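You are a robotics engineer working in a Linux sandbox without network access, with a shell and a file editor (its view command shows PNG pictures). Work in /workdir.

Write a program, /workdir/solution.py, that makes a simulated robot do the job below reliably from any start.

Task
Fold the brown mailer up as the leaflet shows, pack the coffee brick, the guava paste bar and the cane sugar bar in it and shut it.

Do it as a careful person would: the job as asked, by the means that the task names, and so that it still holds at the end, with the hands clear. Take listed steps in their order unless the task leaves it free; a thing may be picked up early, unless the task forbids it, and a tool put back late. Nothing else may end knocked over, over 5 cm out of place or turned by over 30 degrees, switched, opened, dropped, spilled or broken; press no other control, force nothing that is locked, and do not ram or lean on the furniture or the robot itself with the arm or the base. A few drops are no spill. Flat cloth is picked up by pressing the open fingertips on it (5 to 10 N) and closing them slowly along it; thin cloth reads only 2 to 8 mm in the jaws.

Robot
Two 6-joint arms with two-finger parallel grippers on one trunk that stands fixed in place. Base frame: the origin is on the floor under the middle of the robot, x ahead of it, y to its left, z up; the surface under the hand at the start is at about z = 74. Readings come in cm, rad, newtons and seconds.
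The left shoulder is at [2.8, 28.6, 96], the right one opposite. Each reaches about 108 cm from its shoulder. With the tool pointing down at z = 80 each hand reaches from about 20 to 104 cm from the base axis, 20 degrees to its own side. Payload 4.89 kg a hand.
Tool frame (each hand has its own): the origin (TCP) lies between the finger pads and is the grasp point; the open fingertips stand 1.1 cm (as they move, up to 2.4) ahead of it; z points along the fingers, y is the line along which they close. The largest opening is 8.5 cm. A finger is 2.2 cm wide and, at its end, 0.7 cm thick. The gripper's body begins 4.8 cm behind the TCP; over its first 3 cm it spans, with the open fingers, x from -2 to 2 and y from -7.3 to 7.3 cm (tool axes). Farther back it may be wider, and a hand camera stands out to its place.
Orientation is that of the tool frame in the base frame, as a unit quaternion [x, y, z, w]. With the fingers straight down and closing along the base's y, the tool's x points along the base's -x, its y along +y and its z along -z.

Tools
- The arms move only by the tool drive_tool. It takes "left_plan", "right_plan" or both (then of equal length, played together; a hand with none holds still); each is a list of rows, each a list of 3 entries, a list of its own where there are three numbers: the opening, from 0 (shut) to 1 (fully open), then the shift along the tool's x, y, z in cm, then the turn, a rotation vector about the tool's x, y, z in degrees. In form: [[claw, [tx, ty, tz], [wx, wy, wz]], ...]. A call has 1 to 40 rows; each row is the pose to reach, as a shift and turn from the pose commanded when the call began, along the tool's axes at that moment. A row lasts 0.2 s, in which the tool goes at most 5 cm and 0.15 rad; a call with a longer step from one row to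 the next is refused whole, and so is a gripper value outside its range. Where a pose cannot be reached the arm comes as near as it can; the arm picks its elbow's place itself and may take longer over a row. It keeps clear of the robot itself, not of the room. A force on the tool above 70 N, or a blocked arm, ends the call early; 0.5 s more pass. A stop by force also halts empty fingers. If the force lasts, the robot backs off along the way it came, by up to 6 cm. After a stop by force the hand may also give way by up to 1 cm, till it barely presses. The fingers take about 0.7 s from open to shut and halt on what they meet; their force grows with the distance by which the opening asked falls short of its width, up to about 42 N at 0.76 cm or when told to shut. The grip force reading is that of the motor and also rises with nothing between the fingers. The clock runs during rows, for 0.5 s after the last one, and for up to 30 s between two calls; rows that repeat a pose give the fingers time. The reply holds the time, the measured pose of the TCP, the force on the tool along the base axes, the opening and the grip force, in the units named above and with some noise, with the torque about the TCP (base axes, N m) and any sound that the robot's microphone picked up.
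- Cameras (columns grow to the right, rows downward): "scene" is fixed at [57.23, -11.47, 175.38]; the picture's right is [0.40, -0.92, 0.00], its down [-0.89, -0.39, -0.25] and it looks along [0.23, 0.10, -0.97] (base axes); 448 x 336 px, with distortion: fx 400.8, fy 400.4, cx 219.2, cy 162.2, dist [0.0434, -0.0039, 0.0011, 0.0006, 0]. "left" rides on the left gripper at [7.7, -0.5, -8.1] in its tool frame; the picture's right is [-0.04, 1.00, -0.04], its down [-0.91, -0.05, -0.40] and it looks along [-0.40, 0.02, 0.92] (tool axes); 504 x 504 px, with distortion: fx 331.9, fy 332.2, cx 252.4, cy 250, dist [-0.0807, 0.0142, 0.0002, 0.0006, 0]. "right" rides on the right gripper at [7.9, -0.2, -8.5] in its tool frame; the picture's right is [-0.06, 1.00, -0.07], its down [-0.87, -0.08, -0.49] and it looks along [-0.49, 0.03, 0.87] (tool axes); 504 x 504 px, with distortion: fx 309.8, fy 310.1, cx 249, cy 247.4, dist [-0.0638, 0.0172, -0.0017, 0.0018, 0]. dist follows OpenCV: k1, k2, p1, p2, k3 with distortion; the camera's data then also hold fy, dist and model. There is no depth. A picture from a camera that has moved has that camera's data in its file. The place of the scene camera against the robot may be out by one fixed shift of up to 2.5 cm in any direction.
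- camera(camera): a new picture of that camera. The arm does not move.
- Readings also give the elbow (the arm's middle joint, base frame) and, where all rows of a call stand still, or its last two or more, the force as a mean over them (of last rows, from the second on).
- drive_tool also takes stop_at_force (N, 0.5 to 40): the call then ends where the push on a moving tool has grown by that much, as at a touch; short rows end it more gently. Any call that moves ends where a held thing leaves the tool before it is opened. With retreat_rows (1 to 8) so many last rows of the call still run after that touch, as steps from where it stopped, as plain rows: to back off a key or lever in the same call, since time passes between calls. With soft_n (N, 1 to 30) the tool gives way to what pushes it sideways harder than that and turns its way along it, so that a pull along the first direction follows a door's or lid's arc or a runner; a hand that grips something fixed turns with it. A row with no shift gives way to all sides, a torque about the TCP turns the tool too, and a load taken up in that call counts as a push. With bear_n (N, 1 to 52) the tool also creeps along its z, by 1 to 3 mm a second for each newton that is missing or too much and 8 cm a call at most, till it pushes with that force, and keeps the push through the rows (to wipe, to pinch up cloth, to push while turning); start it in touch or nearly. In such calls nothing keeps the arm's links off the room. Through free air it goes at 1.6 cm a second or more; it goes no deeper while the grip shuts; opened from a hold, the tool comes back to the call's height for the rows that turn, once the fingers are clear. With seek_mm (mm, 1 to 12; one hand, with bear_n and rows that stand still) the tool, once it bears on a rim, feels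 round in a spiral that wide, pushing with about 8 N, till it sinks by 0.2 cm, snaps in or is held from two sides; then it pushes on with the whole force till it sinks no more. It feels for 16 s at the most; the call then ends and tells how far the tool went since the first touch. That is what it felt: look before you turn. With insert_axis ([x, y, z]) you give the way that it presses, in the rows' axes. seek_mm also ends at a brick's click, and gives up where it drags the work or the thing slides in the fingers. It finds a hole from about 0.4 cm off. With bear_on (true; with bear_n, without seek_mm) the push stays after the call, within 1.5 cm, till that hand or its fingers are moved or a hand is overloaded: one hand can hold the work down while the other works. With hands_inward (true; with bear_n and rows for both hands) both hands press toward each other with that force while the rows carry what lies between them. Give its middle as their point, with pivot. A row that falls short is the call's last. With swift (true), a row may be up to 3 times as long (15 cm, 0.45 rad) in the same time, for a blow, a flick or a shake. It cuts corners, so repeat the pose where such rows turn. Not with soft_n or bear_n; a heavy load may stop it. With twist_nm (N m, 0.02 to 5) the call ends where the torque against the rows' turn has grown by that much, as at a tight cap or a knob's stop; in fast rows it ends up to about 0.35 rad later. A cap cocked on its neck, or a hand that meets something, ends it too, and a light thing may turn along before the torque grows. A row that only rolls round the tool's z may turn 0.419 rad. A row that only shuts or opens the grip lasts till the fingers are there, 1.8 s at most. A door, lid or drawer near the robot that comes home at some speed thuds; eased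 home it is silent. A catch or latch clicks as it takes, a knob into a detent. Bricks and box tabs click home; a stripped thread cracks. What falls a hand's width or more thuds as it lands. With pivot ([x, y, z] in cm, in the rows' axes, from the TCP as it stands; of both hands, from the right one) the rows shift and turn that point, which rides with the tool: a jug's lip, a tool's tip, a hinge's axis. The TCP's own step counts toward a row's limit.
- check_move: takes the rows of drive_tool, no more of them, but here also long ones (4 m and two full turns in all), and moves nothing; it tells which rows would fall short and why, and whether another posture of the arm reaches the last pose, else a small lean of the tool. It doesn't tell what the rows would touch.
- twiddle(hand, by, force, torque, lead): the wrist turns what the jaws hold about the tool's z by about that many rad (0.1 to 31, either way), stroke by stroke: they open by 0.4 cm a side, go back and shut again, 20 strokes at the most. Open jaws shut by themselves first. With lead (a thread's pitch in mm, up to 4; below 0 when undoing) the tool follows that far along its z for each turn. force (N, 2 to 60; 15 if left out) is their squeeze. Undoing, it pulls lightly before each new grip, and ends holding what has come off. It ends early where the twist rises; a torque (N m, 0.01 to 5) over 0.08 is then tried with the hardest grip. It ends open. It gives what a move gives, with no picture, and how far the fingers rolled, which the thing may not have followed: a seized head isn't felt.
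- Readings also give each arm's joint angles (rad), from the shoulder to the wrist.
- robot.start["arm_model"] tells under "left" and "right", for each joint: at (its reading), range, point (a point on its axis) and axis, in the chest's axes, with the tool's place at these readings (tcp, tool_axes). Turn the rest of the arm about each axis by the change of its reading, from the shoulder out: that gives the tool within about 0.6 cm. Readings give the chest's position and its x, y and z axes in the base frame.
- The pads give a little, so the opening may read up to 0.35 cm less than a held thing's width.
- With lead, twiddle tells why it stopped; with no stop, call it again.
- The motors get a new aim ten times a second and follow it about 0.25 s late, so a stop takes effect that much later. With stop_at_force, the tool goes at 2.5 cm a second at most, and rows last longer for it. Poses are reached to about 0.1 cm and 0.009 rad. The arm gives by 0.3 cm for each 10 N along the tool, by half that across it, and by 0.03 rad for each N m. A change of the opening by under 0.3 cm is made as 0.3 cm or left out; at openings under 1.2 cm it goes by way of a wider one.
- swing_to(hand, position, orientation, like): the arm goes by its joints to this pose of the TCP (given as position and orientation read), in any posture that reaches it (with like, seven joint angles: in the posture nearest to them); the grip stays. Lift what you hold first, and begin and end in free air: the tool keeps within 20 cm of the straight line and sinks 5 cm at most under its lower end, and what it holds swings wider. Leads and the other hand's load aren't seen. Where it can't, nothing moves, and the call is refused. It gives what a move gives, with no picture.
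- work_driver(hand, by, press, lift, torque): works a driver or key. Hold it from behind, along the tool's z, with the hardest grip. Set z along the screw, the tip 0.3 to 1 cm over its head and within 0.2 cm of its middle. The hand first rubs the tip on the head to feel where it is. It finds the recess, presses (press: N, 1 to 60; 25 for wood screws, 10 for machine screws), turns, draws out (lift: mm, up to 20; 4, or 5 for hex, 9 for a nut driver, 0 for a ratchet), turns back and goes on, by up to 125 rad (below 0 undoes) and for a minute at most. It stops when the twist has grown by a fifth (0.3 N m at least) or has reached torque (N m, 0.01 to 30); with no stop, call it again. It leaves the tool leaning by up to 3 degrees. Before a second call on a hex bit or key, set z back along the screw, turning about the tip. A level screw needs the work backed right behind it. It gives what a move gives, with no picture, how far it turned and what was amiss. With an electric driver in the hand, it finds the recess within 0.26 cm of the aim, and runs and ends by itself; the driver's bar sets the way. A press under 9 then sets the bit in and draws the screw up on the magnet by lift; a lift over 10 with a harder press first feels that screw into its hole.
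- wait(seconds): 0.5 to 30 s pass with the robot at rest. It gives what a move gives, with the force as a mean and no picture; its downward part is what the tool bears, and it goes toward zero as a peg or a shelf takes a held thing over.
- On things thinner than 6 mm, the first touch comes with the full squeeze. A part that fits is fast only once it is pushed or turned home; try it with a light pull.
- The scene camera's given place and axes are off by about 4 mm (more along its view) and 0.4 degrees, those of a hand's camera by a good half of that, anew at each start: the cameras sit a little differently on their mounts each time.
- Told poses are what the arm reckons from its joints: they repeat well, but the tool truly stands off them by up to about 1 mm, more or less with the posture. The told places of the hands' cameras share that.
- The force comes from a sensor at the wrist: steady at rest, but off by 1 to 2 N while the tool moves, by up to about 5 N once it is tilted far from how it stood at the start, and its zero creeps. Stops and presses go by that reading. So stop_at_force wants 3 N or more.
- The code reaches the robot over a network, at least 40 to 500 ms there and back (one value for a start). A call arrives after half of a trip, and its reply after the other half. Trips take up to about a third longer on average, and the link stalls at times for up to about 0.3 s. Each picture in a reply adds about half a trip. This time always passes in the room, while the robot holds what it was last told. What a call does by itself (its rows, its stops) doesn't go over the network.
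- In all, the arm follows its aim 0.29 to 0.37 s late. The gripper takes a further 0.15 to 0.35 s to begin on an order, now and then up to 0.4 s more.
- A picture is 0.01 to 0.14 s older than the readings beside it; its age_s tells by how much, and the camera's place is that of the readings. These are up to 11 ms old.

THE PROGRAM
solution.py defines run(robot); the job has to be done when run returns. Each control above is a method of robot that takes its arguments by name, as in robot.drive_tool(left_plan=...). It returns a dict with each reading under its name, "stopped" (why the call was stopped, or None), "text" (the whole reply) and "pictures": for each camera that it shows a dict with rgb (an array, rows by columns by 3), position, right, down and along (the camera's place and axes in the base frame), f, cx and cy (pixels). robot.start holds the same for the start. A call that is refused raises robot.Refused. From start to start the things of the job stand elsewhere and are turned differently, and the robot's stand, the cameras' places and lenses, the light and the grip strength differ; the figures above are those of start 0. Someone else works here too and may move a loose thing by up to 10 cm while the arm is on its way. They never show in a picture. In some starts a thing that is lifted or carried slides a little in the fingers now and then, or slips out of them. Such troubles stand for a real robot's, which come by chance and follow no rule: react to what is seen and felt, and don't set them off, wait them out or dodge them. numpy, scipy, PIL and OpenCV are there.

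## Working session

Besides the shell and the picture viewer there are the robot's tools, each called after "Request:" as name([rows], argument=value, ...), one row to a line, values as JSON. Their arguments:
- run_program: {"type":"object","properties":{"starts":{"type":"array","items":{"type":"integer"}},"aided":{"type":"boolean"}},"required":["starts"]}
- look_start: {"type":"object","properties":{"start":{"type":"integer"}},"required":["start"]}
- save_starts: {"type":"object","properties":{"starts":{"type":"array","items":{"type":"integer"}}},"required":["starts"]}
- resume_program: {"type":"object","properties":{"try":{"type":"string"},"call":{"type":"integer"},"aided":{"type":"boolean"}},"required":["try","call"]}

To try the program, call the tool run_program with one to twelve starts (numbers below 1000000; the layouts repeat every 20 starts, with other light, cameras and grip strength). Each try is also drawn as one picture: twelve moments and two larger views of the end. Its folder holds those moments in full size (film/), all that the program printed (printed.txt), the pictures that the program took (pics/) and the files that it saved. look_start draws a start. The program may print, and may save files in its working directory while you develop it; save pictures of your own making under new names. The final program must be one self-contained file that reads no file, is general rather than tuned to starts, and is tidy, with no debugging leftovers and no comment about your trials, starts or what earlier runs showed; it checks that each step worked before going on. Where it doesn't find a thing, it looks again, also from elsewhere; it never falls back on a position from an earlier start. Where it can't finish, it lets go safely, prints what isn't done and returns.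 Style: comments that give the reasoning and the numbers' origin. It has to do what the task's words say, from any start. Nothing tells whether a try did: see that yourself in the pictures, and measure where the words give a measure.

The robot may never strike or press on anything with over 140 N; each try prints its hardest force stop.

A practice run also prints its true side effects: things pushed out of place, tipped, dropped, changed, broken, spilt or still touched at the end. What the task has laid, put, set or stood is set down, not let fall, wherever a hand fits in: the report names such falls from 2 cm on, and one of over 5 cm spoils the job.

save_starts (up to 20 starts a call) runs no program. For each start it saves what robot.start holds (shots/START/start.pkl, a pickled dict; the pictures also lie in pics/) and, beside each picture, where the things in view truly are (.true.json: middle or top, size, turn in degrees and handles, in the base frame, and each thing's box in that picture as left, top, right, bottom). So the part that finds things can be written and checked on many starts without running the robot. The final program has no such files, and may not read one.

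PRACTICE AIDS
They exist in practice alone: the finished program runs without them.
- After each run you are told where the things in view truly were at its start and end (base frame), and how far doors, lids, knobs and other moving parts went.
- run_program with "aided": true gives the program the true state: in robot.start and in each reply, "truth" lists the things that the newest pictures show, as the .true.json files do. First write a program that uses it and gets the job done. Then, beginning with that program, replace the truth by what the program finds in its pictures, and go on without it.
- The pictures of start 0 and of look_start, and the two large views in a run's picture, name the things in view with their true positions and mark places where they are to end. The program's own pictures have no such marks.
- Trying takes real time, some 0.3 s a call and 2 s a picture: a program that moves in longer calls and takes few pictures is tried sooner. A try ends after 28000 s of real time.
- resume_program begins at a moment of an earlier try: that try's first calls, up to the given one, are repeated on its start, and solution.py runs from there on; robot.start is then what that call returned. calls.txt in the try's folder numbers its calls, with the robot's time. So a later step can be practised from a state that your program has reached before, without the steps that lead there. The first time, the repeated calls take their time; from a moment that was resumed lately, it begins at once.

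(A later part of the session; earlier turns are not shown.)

```bash
cd /workdir && for s in 103 104 ; do echo == $s; grep -v "find_blank\|rest:4\|stand_clear" runs/039_start$s/log.txt | cut -c1-170; done
```

```text
== 103
STEP 10 crease_front t=20
 L 13 crease_front:7 d 0.0 0.0 0.0 yaw 0.0 tilt 0
   14 hold_base:6 r -0.00 1.05 3.99 F 2 1 1 g0.00
   15 hold_base:7 r -0.01 1.04 1.56 F 2 0 2 g0.00
   16 hold_base:9 r 0.03 1.02 0.99 F 8 -9 39 g0.00
height 0.02
   17 crease_front:10 l 0.02 -13.32 2.54 F 0 1 0 g7.22 (r 0.02 1.02 0.97 F 7 -9 39 g0.00
   18 crease_front:11 l 0.01 -13.26 0.34 F 0 -0 0 g7.22 (r 0.01 1.03 0.97 F 7 -8 39 g0.00
   19 nestle:12 l -0.01 -13.22 0.08 F 1 0 0 g7.22 (r 0.01 1.03 0.97 F 7 -8 39 g0.00
   20 nestle:12 l 0.08 -13.28 -0.04 F 0 1 -0 g7.22 (r 0.01 1.03 0.97 F 7 -8 40 g0.00
   21 nestle:12 l 0.03 -13.26 -0.06 F 1 -2 4 g7.25 (r 0.01 1.03 0.97 F 7 -8 39 g0.00
   22 nestle:12 l 0.03 -12.99 -0.06 F -0 -2 4 g7.25 (r 0.01 1.03 0.97 F 7 -8 39 g0.00
   23 nestle:12 l 0.00 -12.75 -0.07 F -0 -8 5 g7.25 (r 0.01 1.04 0.97 F 7 -7 38 g0.00
   24 nestle:12 l -0.01 -12.74 -0.08 F 0 -12 6 g7.25 (r 0.01 1.05 0.97 F 6 -7 38 g0.00
   25 nestle:12 l -0.00 -12.74 -0.07 F 0 -11 3 g7.25 (r 0.00 1.07 0.97 F 7 -7 38 g0.00
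   26 nestle:12 l -0.00 -12.73 -0.07 F 0 -11 4 g7.25 (r 0.00 1.07 0.97 F 6 -7 38 g0.00
   27 nestle:12 l -0.00 -12.73 -0.07 F 0 -11 4 g7.25 (r 0.00 1.07 0.97 F 6 -6 38 g0.00
   28 nestle:12 l -0.02 -12.60 -0.06 F 0 -10 4 g7.25 (r 0.04 1.16 1.00 F 7 -4 37 g0.00
   29 nestle:12 l -0.02 -12.60 -0.06 F 0 -10 3 g7.25 (r 0.04 1.17 1.00 F 6 -4 37 g0.00
   30 nestle:12 l -0.02 -12.60 -0.06 F -2 -11 4 g7.25 (r 0.04 1.17 1.00 F 6 -4 37 g0.00
   31 nestle:12 l -0.01 -12.59 -0.06 F 1 -14 4 g7.25 (r 0.04 1.17 1.00 F 7 -3 37 g0.00
   32 crease_front:22 l 0.04 -8.46 4.94 F -1 0 1 g7.22 (r 0.04 1.38 0.97 F 7 2 38 g0.00
   33 crease_front:23 l 3.05 -11.98 9.98 F -1 1 0 g7.22 (r 0.04 1.38 0.97 F 7 2 38 g0.00
 L 36 crease_front:24 d -0.0 0.4 -0.0 yaw 0.0 tilt 0 front=49
STEP 36 crease_back t=56
   37 hold_base:4 r 0.01 0.55 1.06 F 2 1 1 g0.00
   38 hold_base:7 r -0.11 7.90 0.98 F 4 -10 27 g0.00
   39 hold_base:9 r -0.11 7.91 0.98 F 6 -13 37 g0.00
 L 42 crease_back:7 d -0.2 0.2 -0.0 yaw 0.1 tilt 0
   43 crease_back:9 l 3.52 -8.04 2.75 F 0 -0 0 g8.27 (r 0.06 7.77 0.98 F 5 -13 37 g0.00
   44 crease_back:10 l 3.55 -5.53 2.87 F 1 -2 2 g1.05 (r 0.05 7.81 0.98 F 5 -10 36 g0.00
   45 pinch_card:1 l 3.53 -5.17 2.93 F 1 7 1 g0.31 (r 0.05 7.82 0.98 F 5 -11 36 g0.00
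   46 crease_back:17 l 3.57 -3.74 8.11 F -0 6 -2 g0.31 (r 0.04 7.98 1.00 F 3 -5 37 g0.00
   47 crease_back:20 r 0.15 7.87 1.05 F 2 1 1 g0.00
   48 crease_back:21 r 19.86 4.97 11.51 F 1 0 0 g0.00
   49 crease_back:22 l 3.58 -5.06 2.91 F 1 -0 2 g0.27
 L 52 crease_back:25 d -0.0 0.1 -0.0 yaw 0.0 tilt 0 front=90 back=23
STEP 52 raise_back t=87
   53 raise_back:8 (l 3.59 -5.18 2.91 F 0 0 2 g0.27 r 10.30 23.05 2.79 F 3 1 1 g0.00
   54 raise_back:10 (l 3.88 -5.45 2.87 F 9 -8 4 g0.35 r 5.74 23.00 2.94 F 11 7 4 g0.00
   55 leave_sprung_front:2 l 15.94 -5.02 11.99 F 0 -1 -1 g8.50
   56 hold_flap:3 l 16.56 -0.02 3.04 F 1 -0 0 g7.72
   57 hold_flap:4 l 16.57 -0.00 1.04 F 1 -1 0 g7.72
   58 hold_flap:6 l 16.59 0.03 0.52 F -2 -3 24 g7.88
 L 61 raise_back:12 d -1.7 0.3 -0.0 yaw 0.0 tilt 0 front=49 back=19
   62 raise_back:22 (l 14.89 -0.34 0.52 F -2 -5 26 g7.88 r 5.12 -4.43 13.33 F 1 1 2 g0.00
   63 raise_back:23 (l 14.90 -0.33 0.52 F -2 -4 26 g7.88 r 0.01 2.40 2.79 F 1 2 11 g0.00
   64 overbend:8 (l 14.89 -0.35 0.53 F -1 -3 24 g7.88 r 0.01 1.72 2.21 F 4 3 46 g0.00
   65 overbend:13 (l 14.89 -0.35 0.53 F -1 -3 24 g7.88 r 0.01 1.61 2.02 F 5 1 47 g0.00
   66 raise_back:25 (l 14.89 -0.30 0.52 F -2 -3 24 g7.88 r 21.81 1.95 13.49 F 2 1 1 g0.00
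 L 69 raise_back:29 d 0.1 -0.4 -0.0 yaw -1.3 tilt 0 back=124 bear+=-15 bear-=-15 wing-=-5
STEP 69 raise_front t=127
   70 leave_press:1 l 15.02 -0.31 1.25 F 0 0 0 g7.57 !! stopped in row 4 (left hand): the held thing left the tool; the commanded pose is now the measured one
   71 leave_press:1 l 15.01 -0.32 2.38 F 0 -1 0 g7.57
   72 leave_press:3 l 21.50 -4.85 15.03 F 1 -1 1 g0.00
   74 hold_flap:3 r 16.63 -0.03 3.06 F 2 -0 1 g7.68
   75 hold_flap:4 r 16.62 -0.01 1.06 F 1 0 1 g7.68
   76 hold_flap:6 r 16.58 0.25 0.44 F 0 2 25 g8.07
 L 79 raise_front:22 d -0.5 -1.5 -0.0 yaw 9.7 tilt 0 back=84
   80 raise_front:23 l 0.07 -15.03 3.49 F -1 1 2 g7.22 (r 17.10 -1.11 0.43 F 1 2 24 g8.03
   81 raise_front:24 l 0.09 -2.47 4.47 F 2 -1 2 g7.25 (r 17.09 -1.27 0.36 F 1 -0 24 g8.07
   82 overbend:8 l 0.02 -1.21 2.41 F 1 -5 13 g7.37 (r 17.07 -1.34 0.33 F 0 -1 24 g8.11
   83 overbend:13 l 0.01 -1.19 2.37 F 1 -6 16 g7.37 (r 17.07 -1.34 0.33 F 0 -1 24 g8.11
   84 overbend:13 l 0.02 -1.14 2.35 F 2 -7 20 g7.41 (r 17.07 -1.35 0.33 F 0 -1 24 g8.11
   85 overbend:13 l 0.01 -1.10 2.34 F 2 -8 22 g7.45 (r 17.07 -1.35 0.33 F 0 -1 24 g8.11
   86 overbend:13 l 0.02 -1.09 2.32 F 2 -7 24 g7.45 (r 17.07 -1.35 0.33 F 1 -1 24 g8.11
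   87 raise_front:26 l 22.15 -1.11 14.95 F 0 -1 2 g0.00 (r 17.07 -1.35 0.32 F 0 -2 26 g7.96
   88 leave_press:1 r 17.09 -1.38 0.98 F 1 -0 -0 g7.64 !! stopped in row 4 (right hand): the held thing left the tool; the commanded pose is now the measured one
   89 leave_press:1 r 17.07 -1.12 2.28 F 2 -0 0 g7.64
   90 leave_press:3 r 22.02 1.99 15.01 F 3 -0 1 g0.00
 L 94 raise_front:30 d 0.9 7.8 -0.0 yaw -25.1 tilt 0
STEP 94 fold_ear right back t=176
 L 97 hold_front:8 d 0.0 0.0 -0.0 yaw -0.0 tilt 0
   98 hold_front:11 l 4.51 -5.49 8.04 F 0 -1 1 g4.33
   99 hold_front:13 l 3.51 -5.17 3.10 F 1 -1 1 g4.33
   100 pinch_card:1 l 3.45 -5.16 2.98 F 1 -1 1 g0.00
FAIL the fingers did not get hold of the front wall
 L 103 ? d 0.0 0.0 -0.0 yaw 0.0 tilt 0 front=43 back=80
== 104
STEP 10 crease_front t=20
 L 13 crease_front:7 d 0.0 0.0 0.0 yaw 0.0 tilt 0
   14 hold_base:6 r -0.04 0.97 4.04 F 1 -1 -1 g0.00
   15 hold_base:7 r -0.03 0.97 1.54 F 1 -1 -1 g0.00
   16 hold_base:9 r -0.03 0.95 1.00 F -1 -10 37 g0.00
height 0.03
   17 crease_front:10 l -0.01 -13.31 2.51 F -0 -0 0 g7.26 (r -0.03 0.96 0.97 F -1 -10 37 g0.00
   18 crease_front:11 l -0.01 -13.26 0.33 F 0 -0 0 g7.26 (r -0.03 0.96 0.97 F -1 -10 37 g0.00
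   19 nestle:12 l 0.03 -13.23 0.12 F 0 -0 0 g7.26 (r -0.03 0.96 0.97 F -1 -10 37 g0.00
   20 nestle:12 l 0.05 -13.29 -0.06 F 0 0 0 g7.26 (r -0.03 0.97 0.97 F -1 -10 37 g0.00
   21 nestle:12 l 0.01 -13.28 -0.23 F 0 -0 0 g7.26 (r -0.03 0.97 0.97 F -1 -10 37 g0.00
   22 nestle:12 l 0.01 -13.28 -0.33 F 0 -0 0 g7.26 (r -0.03 0.97 0.97 F -1 -10 37 g0.00
   23 nestle:12 l 0.03 -12.89 -0.30 F 0 0 0 g7.26 (r -0.03 0.97 0.97 F -1 -10 37 g0.00
   24 nestle:12 l 0.04 -12.67 -0.34 F 0 -6 0 g7.26 (r -0.03 0.97 0.97 F -1 -9 36 g0.00
   25 nestle:12 l 0.04 -12.66 -0.34 F 0 -7 0 g7.26 (r -0.03 0.99 0.97 F -1 -9 37 g0.00
   26 nestle:12 l -0.04 -12.55 -0.31 F 0 -6 0 g7.26 (r 0.09 1.06 0.99 F 1 -8 37 g0.00
   27 nestle:12 l -0.04 -12.54 -0.31 F -2 -9 0 g7.26 (r 0.09 1.07 0.99 F 1 -7 36 g0.00
   28 nestle:12 l -0.04 -12.54 -0.31 F -2 -9 0 g7.26 (r 0.09 1.07 0.99 F 1 -7 36 g0.00
   29 nestle:12 l -0.04 -12.52 -0.31 F 1 -11 1 g7.26 (r 0.09 1.10 0.99 F 1 -6 35 g0.00
   30 crease_front:22 l 0.08 -8.46 4.73 F 0 -1 -2 g7.26 (r 0.12 1.25 0.99 F 2 -4 38 g0.00
   31 crease_front:23 l 2.99 -11.98 10.00 F 0 -0 -2 g7.26 (r 0.11 1.25 1.00 F 2 -4 38 g0.00
 L 34 crease_front:24 d 0.1 0.4 -0.0 yaw -0.1 tilt 0 front=49
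STEP 34 crease_back t=53
   35 hold_base:4 r -0.14 0.56 1.64 F 1 -1 -2 g0.00
   36 hold_base:7 r -0.00 8.01 1.01 F 1 -7 20 g0.00
   37 hold_base:9 r 0.00 8.02 0.99 F 0 -11 38 g0.00
 L 40 crease_back:7 d 0.0 -0.1 -0.0 yaw 0.1 tilt 0
   41 crease_back:9 l 3.51 -7.99 2.80 F -0 -0 0 g8.51 (r 0.02 8.12 0.99 F 0 -11 38 g0.00
   42 crease_back:10 l 3.50 -5.47 2.87 F -0 -2 0 g0.95 (r 0.02 8.13 1.00 F 0 -11 37 g0.00
   43 pinch_card:1 l 3.51 -5.14 2.91 F -2 5 1 g0.30 (r 0.02 8.14 0.99 F 0 -11 38 g0.00
   44 crease_back:17 l 3.54 -3.75 8.04 F -0 4 -2 g0.30 (r 0.06 8.22 0.99 F -0 -8 37 g0.00
   45 crease_back:20 r 0.05 8.07 1.60 F 1 -1 -1 g0.00
   46 crease_back:21 r 19.87 4.93 11.96 F 0 -0 -1 g0.00
   47 crease_back:22 l 3.54 -5.05 2.91 F 0 -1 1 g0.27
 L 50 crease_back:25 d -0.1 0.1 0.1 yaw 0.0 tilt 1 front=89 back=23
STEP 50 raise_back t=83
   51 raise_back:8 (l 3.42 -5.13 2.87 F -1 0 1 g0.27 r 10.14 23.06 3.32 F 0 -1 -1 g0.00
   52 raise_back:10 (l 3.51 -5.31 2.77 F 5 -5 1 g0.30 r 5.20 22.80 3.49 F 4 4 0 g0.00
   53 leave_sprung_front:2 l 16.01 -4.94 11.95 F -0 0 -0 g8.51
   54 hold_flap:3 l 16.61 -0.01 3.00 F 0 -0 0 g7.64
   55 hold_flap:4 l 16.61 0.00 1.02 F 0 0 -0 g7.64
   56 hold_flap:6 l 16.60 0.12 0.58 F 1 -3 25 g7.94
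 L 59 raise_back:12 d -0.9 -0.0 -0.0 yaw 0.2 tilt 0 front=49
   60 raise_back:22 (l 15.65 0.18 0.58 F 1 -3 25 g7.94 r 5.22 -4.51 13.85 F 0 0 1 g0.00
   61 raise_back:23 (l 15.67 0.20 0.59 F -0 -4 25 g7.94 r -0.08 2.34 3.08 F 1 1 6 g0.00
   62 overbend:8 (l 15.67 0.14 0.58 F -1 -3 24 g7.94 r -0.08 1.84 2.22 F 3 5 48 g0.00
   63 raise_back:25 (l 15.74 0.17 0.60 F 2 -4 25 g8.02 r 21.81 1.91 14.03 F 0 -1 -1 g0.00
 L 66 raise_back:29 d 0.1 -0.7 -0.0 yaw -2.6 tilt 0 back=79 bear+=-9 bear-=-9 wing-=-5
STEP 66 raise_front t=121
   67 leave_press:1 l 15.71 0.03 1.12 F 0 -0 -1 g6.73 !! stopped in row 4 (left hand): the held thing left the tool; the commanded pose is now the measured one
   68 leave_press:1 l 15.80 0.20 2.55 F -0 -0 -1 g7.71
   69 leave_press:3 l 22.08 0.38 15.02 F -0 -0 -1 g0.00
   71 hold_flap:3 r 16.56 -0.03 3.03 F 0 -0 -0 g7.71
   72 hold_flap:4 r 16.57 -0.03 1.03 F 0 -0 -1 g7.71
   73 hold_flap:6 r 16.57 0.04 0.57 F -4 -4 25 g7.90
 L 76 raise_front:22 d -0.0 0.1 -0.0 yaw 0.2 tilt 0
   77 raise_front:23 l -0.00 -15.00 3.49 F 0 -1 -1 g7.30 (r 16.58 -0.11 0.57 F -4 -3 25 g7.90
   78 raise_front:24 l 0.01 -2.40 4.46 F -0 -3 0 g7.30 (r 16.65 -0.04 0.55 F -3 -2 25 g7.90
   79 overbend:8 l -0.17 -1.07 3.33 F 2 -7 30 g7.56 (r 16.65 -0.06 0.55 F -2 -1 23 g7.87
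   80 overbend:13 l -0.13 -0.84 2.81 F 2 -2 32 g7.64 (r 16.64 -0.07 0.55 F -3 -1 26 g7.90
   81 overbend:13 l -0.10 -0.71 2.43 F 3 1 33 g7.68 (r 16.65 -0.07 0.55 F -3 -1 26 g7.94
   82 overbend:13 l -0.07 -0.62 1.86 F 2 6 26 g7.52 (r 16.65 -0.07 0.55 F -3 -1 26 g7.94
   83 raise_front:26 l 0.08 -2.47 4.39 F 0 -0 0 g7.07 (r 16.64 -0.06 0.54 F -4 -1 27 g7.94 !! stopped in row 4 (left hand): the held thing left the tool; the commanded po
   84 raise_front:26 l 22.11 0.51 15.07 F 1 -1 -2 g0.00 (r 16.64 -0.06 0.54 F -3 -2 27 g7.94
   85 leave_press:1 r 16.64 -0.15 1.51 F 0 -0 -1 g7.64 !! stopped in row 4 (right hand): the held thing left the tool; the commanded pose is now the measured one
   86 leave_press:1 r 16.58 -0.10 2.48 F 0 -1 -1 g7.64
   87 leave_press:3 r 22.01 2.01 15.01 F 0 -1 -2 g0.00
 L 91 raise_front:30 d 0.1 0.2 -0.0 yaw -0.7 tilt 0 fear-=-34
STEP 91 fold_ear right back t=168
 L 94 hold_front:8 d 0.0 0.0 -0.0 yaw 0.0 tilt 0
   95 hold_front:11 l 4.54 -5.63 8.03 F 0 -0 -0 g4.26
   96 hold_front:13 l 3.52 -5.29 3.05 F 0 -0 0 g4.26
   97 pinch_card:1 l 3.45 -5.26 3.10 F 0 0 -1 g0.27
   98 hold_front:16 l 3.44 -5.25 3.09 F 1 -1 8 g0.27
   99 fold_ear:13 (l 3.46 -5.25 3.08 F -1 -1 7 g0.27 r 13.96 10.17 3.80 F 0 -1 -1 g0.00
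   100 fold_ear:14 (l 3.48 -5.25 3.08 F 2 -1 8 g0.27 r 5.44 3.07 1.29 F -0 -2 -1 g0.00
   101 fold_ear:15 (l 3.47 -5.24 3.07 F 1 -0 7 g0.27 r 21.96 1.93 15.09 F -1 -2 -1 g0.00
 L 104 fold_ear:16 d -0.1 -0.1 -0.0 yaw 0.0 tilt 0 front=90 back=73 fear+=-34 bear+=85
STEP 104 fold_ear right front t=193
   105 fold_ear:13 (l 3.38 -5.13 3.07 F 2 -1 7 g0.27 r 13.93 -10.18 3.99 F -0 -1 -1 g0.00
   106 fold_ear:14 (l 3.37 -5.12 3.07 F 1 -1 8 g0.27 r 5.42 -2.99 1.18 F -0 -0 -2 g0.00
   107 fold_ear:15 (l 3.38 -5.13 3.06 F 2 -1 8 g0.27 r 21.99 2.03 15.04 F 0 -1 -1 g0.00
 L 110 fold_ear:16 d 0.0 0.0 -0.0 yaw 0.0 tilt 0 back=73 fear+=87
STEP 110 fold_ear left back t=206
   111 leave_front:2 l 3.39 -5.13 2.64 F -0 0 0 g2.20
   112 leave_front:3 l 22.14 0.18 15.07 F -0 -0 -1 g0.00
 L 115 hold_front:8 d 0.0 0.0 -0.0 yaw 0.1 tilt 0
   116 hold_front:11 r 4.48 -5.18 8.02 F 0 -1 -1 g4.22
   117 hold_front:13 r 3.42 -5.16 2.99 F 0 -0 -0 g4.22
   118 pinch_card:1 r 3.52 -5.16 3.03 F 0 0 -0 g0.27
   119 hold_front:16 r 3.51 -5.15 3.01 F 0 -2 11 g0.27
   120 fold_ear:13 l 14.01 10.04 3.87 F 1 -1 -1 g0.00 (r 3.51 -5.15 3.01 F -2 -1 9 g0.27
   121 fold_ear:14 l 5.48 2.97 1.37 F 0 -2 -1 g0.00 (r 3.54 -5.16 3.00 F 1 -2 10 g0.27
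   122 fold_ear:15 l 22.13 0.15 15.07 F -0 -0 -2 g0.00 (r 3.54 -5.14 3.00 F 2 -2 10 g0.27
 L 125 fold_ear:16 d 0.1 0.0 -0.0 yaw 0.1 tilt 0 back=73 bear-=83
STEP 125 fold_ear left front t=239
   126 fold_ear:13 l 14.04 -10.17 4.04 F 1 -1 -1 g0.00 (r 3.43 -5.16 3.00 F 3 -1 10 g0.27
   127 fold_ear:14 l 5.56 -3.06 1.17 F 0 -0 -0 g0.00 (r 3.42 -5.16 2.99 F 2 -1 10 g0.27
   128 fold_ear:15 l 22.16 0.23 15.06 F -0 -1 -1 g0.00 (r 3.42 -5.16 2.99 F 2 -0 9 g0.27
 L 131 fold_ear:16 d 0.0 0.0 -0.0 yaw 0.2 tilt 0 back=73 fear-=90
STEP 131 fold_side left t=254
 L 134 fold_side:2 d 0.0 0.0 -0.0 yaw 0.0 tilt 0 back=73
   135 set_back:8 l 8.52 10.62 23.70 F -0 -1 -0 g8.51 (r 3.39 -5.17 2.99 F 0 -1 10 g0.27
   136 set_back:9 l 5.01 6.04 19.50 F 0 0 -1 g8.51 (r 3.39 -5.17 2.99 F 1 -1 10 g0.27
   137 set_back:10 l 5.02 6.00 19.55 F 0 -0 -1 g0.46 (r 3.39 -5.16 2.99 F 0 -2 10 g0.27
   138 set_back:11 l 4.99 5.99 19.54 F 0 -1 -1 g6.00 (r 3.39 -5.16 2.99 F 0 -2 10 g0.27
   139 set_back:12 l 22.13 0.25 14.98 F 0 -1 -1 g0.00 (r 3.39 -5.15 2.99 F 0 -2 11 g0.27
 L 142 set_back:13 d -0.1 -0.0 -0.0 yaw 0.0 tilt 0 back=79
   143 lift_flap:22 l 25.47 -1.10 3.67 F 0 -1 -1 g0.00 r 3.93 -5.20 5.19 F -0 -1 -1 g0.27
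   144 lift_flap:24 l 20.48 -1.07 2.02 F 0 -1 -1 g0.00 (r 3.93 -5.18 5.19 F -0 -1 -1 g0.27
   145 lift_flap:25 r 3.42 -5.17 2.98 F 0 -2 11 g0.27
   146 lift_flap:26 l 9.72 -1.11 11.60 F 1 -1 -0 g0.00 (r 3.41 -5.16 2.98 F -1 -2 11 g0.27
   147 lift_flap:27 l 5.07 -1.06 9.45 F 0 -0 1 g0.00 (r 3.41 -5.16 2.98 F 1 -2 11 g0.27
   148 roll_flap:10 l 7.74 -1.12 8.40 F -0 -1 1 g6.04 (r 3.41 -5.16 2.98 F 0 -2 11 g0.27
   149 roll_flap:11 l 8.56 -1.12 2.31 F 0 0 -0 g1.86 (r 3.42 -5.15 2.97 F 2 -2 11 g0.27
   150 roll_flap:11 l 8.99 -1.13 2.44 F -3 -0 -3 g1.06 (r 3.37 -5.14 2.99 F -1 -1 12 g0.27
   151 roll_flap:12 l 9.05 -1.09 2.41 F -1 -0 -2 g0.91 (r 3.37 -5.13 2.98 F -2 -1 11 g0.27
   152 roll_flap:14 l 9.04 -1.13 2.59 F -0 0 0 g3.38 (r 3.37 -5.14 2.96 F -2 -1 10 g0.27
   153 roll_flap:15 l 8.99 -1.43 8.52 F 0 0 -1 g3.38 (r 3.37 -5.14 2.96 F -1 -0 10 g0.27
   154 seat_tab:2 l 9.04 -1.49 8.61 F -0 -0 -0 g0.00 (r 3.37 -5.14 2.96 F -1 -1 10 g0.27
   155 seat_tab:3 l 8.28 -1.14 7.37 F -0 -0 0 g0.00 (r 3.37 -5.14 2.96 F -1 -1 11 g0.27
   156 seat_tab:5 l 8.01 -1.11 7.11 F -4 -4 28 g0.00 (r 3.37 -5.14 2.96 F -2 0 9 g0.27
   157 seat_tab:7 l 9.03 -1.17 9.60 F 0 0 -1 g0.00 (r 3.37 -5.13 2.96 F -2 -0 10 g0.27
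   158 seat_tab:8 l 22.10 0.23 15.14 F 0 -0 -1 g0.00 (r 3.37 -5.14 2.95 F 1 -1 11 g0.27
 L 161 fold_side:12 d -0.1 -0.0 -0.0 yaw -0.2 tilt 0 top-=34 inner-=69
FAIL the tab did not click into its slot
 L 164 ? d 0.0 0.0 -0.0 yaw 0.0 tilt 0
```

```bash
cd /workdir && ls runs/039_start113 runs/039_start113/film runs/039_start113/pics | head -70; cat runs/039_start113/printed.txt | tail -5; sed -n 36,46p runs/039_start113/calls.txt | cut -c1-200; for s in 119 106; do echo == $s; grep -v "find_blank\|rest:4\|stand_clear" runs/039_start$s/log.txt | cut -c1-170; done
```

```text
runs/039_start113:
calls.txt
film
film.png
log.txt
looks.txt
pics
printed.txt
solution.py

runs/039_start113/film:
00_0s.png
01_10s.png
02_16s.png
03_21s.png
04_33s.png
05_38s.png
06_48s.png
07_55s.png
08_62s.png
09_76s.png
10_78s.png
11_79s.png

runs/039_start113/pics:
000_left.json
000_left.png
000_right.json
000_right.png
000_scene.json
000_scene.png
002_scene.json
002_scene.png
005_left.json
005_left.png
006_right.json
006_right.png
009_left.json
009_left.png
010_right.json
010_right.png
011_scene.json
011_scene.png
013_scene.json
013_scene.png
014_left.json
014_left.png
015_right.json
015_right.png
033_scene.json
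033_scene.png
034_left.json
034_left.png
035_right.json
035_right.png
040_scene.json
040_scene.png
041_left.json
041_left.png
042_right.json
042_right.png
053_scene.json
053_scene.png
054_left.json
054_left.png
055_right.json
055_right.png
056_scene.json
056_scene.png
057_left.json
FAIL crease_back the lid did not come off the table
36 59.3 s drive_tool
37 61.9 s drive_tool
38 64.0 s drive_tool
39 69.6 s drive_tool
40 71.2 s drive_tool
41 75.5 s drive_tool
42 77.5 s drive_tool
43 77.7 s camera
44 77.9 s camera
45 78.2 s camera
46 78.5 s camera
== 119
STEP 10 crease_front t=21
 L 13 crease_front:7 d 0.0 0.0 0.0 yaw 0.0 tilt 0
   14 hold_base:6 r -0.01 1.02 4.04 F -0 -1 0 g0.00
   15 hold_base:7 r 0.02 1.04 1.52 F -1 -1 1 g0.00
   16 hold_base:9 r 0.01 1.06 1.11 F 6 -12 38 g0.00
height 0.14
   17 crease_front:10 l 0.04 -13.28 2.53 F -0 -0 -0 g7.20 (r -0.01 1.07 0.97 F 6 -11 38 g0.00
   18 crease_front:11 l -0.01 -13.25 0.31 F 0 -0 0 g7.20 (r -0.00 1.07 0.97 F 5 -12 38 g0.00
   19 nestle:12 l 0.04 -13.22 0.12 F 0 -0 0 g7.20 (r -0.01 1.08 0.97 F 5 -11 38 g0.00
   20 nestle:12 l -0.01 -13.32 -0.01 F -0 -0 -0 g7.20 (r -0.01 1.08 0.97 F 6 -11 38 g0.00
   21 nestle:12 l 0.02 -13.25 -0.08 F 1 -2 5 g7.25 (r -0.01 1.08 0.97 F 5 -11 37 g0.00
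   22 nestle:12 l 0.01 -12.93 -0.07 F 0 -2 3 g7.25 (r -0.01 1.08 0.97 F 5 -11 38 g0.00
   23 nestle:12 l 0.02 -12.72 -0.07 F 1 -9 5 g7.25 (r -0.01 1.09 0.97 F 5 -10 37 g0.00
   24 nestle:12 l 0.01 -12.67 -0.06 F 1 -8 4 g7.25 (r 0.01 1.15 0.99 F 6 -9 37 g0.00
   25 nestle:12 l -0.01 -12.67 -0.05 F 1 -9 3 g7.25 (r 0.01 1.17 0.98 F 6 -9 37 g0.00
   26 nestle:12 l -0.01 -12.66 -0.05 F 1 -10 4 g7.25 (r -0.00 1.18 0.99 F 5 -8 37 g0.00
   27 nestle:12 l 0.01 -12.57 -0.06 F 1 -10 4 g7.25 (r -0.02 1.25 0.97 F 5 -6 36 g0.00
   28 nestle:12 l 0.01 -12.56 -0.06 F 1 -10 4 g7.25 (r -0.02 1.26 0.97 F 5 -6 36 g0.00
   29 nestle:12 l 0.02 -12.54 -0.06 F 0 -13 3 g7.25 (r -0.02 1.26 0.98 F 4 -5 36 g0.00
   30 crease_front:22 l 0.05 -8.39 5.00 F 1 -1 0 g7.20 (r -0.01 1.44 0.96 F 2 0 38 g0.00
   31 crease_front:23 l 3.05 -11.99 9.97 F 0 -1 1 g7.20 (r -0.01 1.44 0.96 F 2 1 37 g0.00
 L 34 crease_front:24 d -0.1 0.5 -0.1 yaw 0.0 tilt 0 front=49
STEP 34 crease_back t=56
   35 hold_base:4 r 0.17 0.63 1.04 F 1 0 4 g0.00
   36 hold_base:7 r -0.05 7.93 1.01 F 4 -12 28 g0.00
   37 hold_base:9 r -0.05 7.94 1.01 F 5 -16 38 g0.00
 L 40 crease_back:7 d -0.2 1.6 -0.1 yaw 0.4 tilt 0
   41 crease_back:9 l 3.51 -7.98 2.80 F -0 -1 0 g8.40 (r 0.14 6.37 1.01 F 4 -15 38 g0.00
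   42 crease_back:10 l 3.51 -5.52 2.82 F -2 -3 1 g1.01 (r 0.13 6.42 0.99 F 4 -13 38 g0.00
   43 pinch_card:1 l 3.54 -5.23 2.89 F -1 4 0 g0.27 (r 0.14 6.43 0.98 F 2 -11 38 g0.00
   44 crease_back:17 l 3.55 -3.52 8.19 F -2 9 -6 g0.27 (r 0.13 6.47 1.02 F 3 -12 39 g0.00
   45 crease_back:20 r 0.10 6.32 1.09 F -1 -5 7 g0.00
   46 crease_back:21 r 19.78 4.86 11.23 F -0 -1 0 g0.00
   47 crease_back:22 l 3.55 -5.09 2.91 F -0 -2 2 g0.27
 L 50 crease_back:25 d -0.1 0.1 0.2 yaw 0.0 tilt 3 front=86 back=6
FAIL the lid did not come off the table
 L 53 ? d 0.0 0.0 0.2 yaw 0.0 tilt 3
== 106
STEP 10 crease_front t=18
 L 13 crease_front:7 d 0.0 0.0 0.0 yaw 0.0 tilt 0
   14 hold_base:6 l 0.00 0.98 3.95 F -0 1 -0 g0.00
   15 hold_base:7 l 0.02 0.96 1.48 F -0 1 0 g0.00
   16 hold_base:9 l 0.02 0.97 1.00 F 2 -10 37 g0.00
height 0.03
   17 crease_front:10 (l 0.02 0.99 0.97 F 2 -9 36 g0.00 r 0.05 -13.30 2.50 F -0 -0 0 g7.28
   18 crease_front:11 (l 0.02 0.99 0.97 F 2 -10 37 g0.00 r 0.02 -13.28 0.28 F -0 -0 0 g7.28
   19 nestle:12 (l 0.02 1.00 0.97 F 2 -9 37 g0.00 r 0.10 -13.28 0.16 F -1 0 1 g7.28
   20 nestle:12 (l 0.01 1.00 0.97 F 2 -10 37 g0.00 r 0.05 -13.27 -0.02 F -0 -0 1 g7.28
   21 nestle:12 (l 0.01 1.00 0.97 F 2 -9 36 g0.00 r 0.05 -12.93 -0.01 F -0 -1 2 g7.28
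   22 nestle:12 (l 0.01 1.00 0.97 F 2 -9 36 g0.00 r 0.06 -12.70 -0.04 F -0 -7 5 g7.33
   23 nestle:12 (l 0.01 1.00 0.97 F 2 -9 36 g0.00 r 0.06 -12.69 -0.04 F -1 -7 4 g7.33
   24 nestle:12 (l 0.04 1.09 0.99 F 2 -6 35 g0.00 r 0.07 -12.60 -0.04 F -1 -8 3 g7.28
   25 nestle:12 (l 0.04 1.10 0.99 F 1 -5 38 g0.00 r 0.06 -12.59 -0.04 F 1 -9 4 g7.28
   26 nestle:12 (l 0.04 1.10 0.99 F 1 -5 37 g0.00 r 0.06 -12.59 -0.04 F 1 -13 5 g7.28
   27 crease_front:22 (l 0.10 1.30 0.98 F 2 -2 37 g0.00 r 0.06 -8.50 4.97 F -3 -1 -0 g7.23
   28 crease_front:23 (l 0.10 1.30 0.98 F 2 -2 37 g0.00 r 3.08 -12.03 9.91 F -3 -1 -0 g7.23
 L 31 crease_front:24 d -0.0 0.4 -0.0 yaw -0.0 tilt 0 front=16
FAIL the front wall did not come up
 L 34 ? d 0.0 0.0 -0.0 yaw 0.0 tilt 0
```

```bash
cd /workdir && cat mont.py && python mont.py 500 runs/039_start113/film/08_62s.png runs/039_start113/film/09_76s.png runs/039_start113/pics/055_right.png
```

```text
import sys,cv2,numpy as np
H=int(sys.argv[1]); ims=[cv2.imread(f) for f in sys.argv[2:]]
ims=[cv2.resize(i,(int(i.shape[1]*H/i.shape[0]),H),interpolation=cv2.INTER_AREA if H<i.shape[0] else cv2.INTER_CUBIC) for i in ims]
rows=[[]]
for i in ims:
    if sum(j.shape[1] for j in rows[-1])+i.shape[1]>1600: rows.append([])
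    rows[-1].append(i)
rows=[np.hstack(r) for r in rows]; W=max(r.shape[1] for r in rows)
cv2.imwrite('/workdir/v/a.png',np.vstack([np.pad(r,((0,0),(0,W-r.shape[1]),(0,0))) for r in rows]))
```

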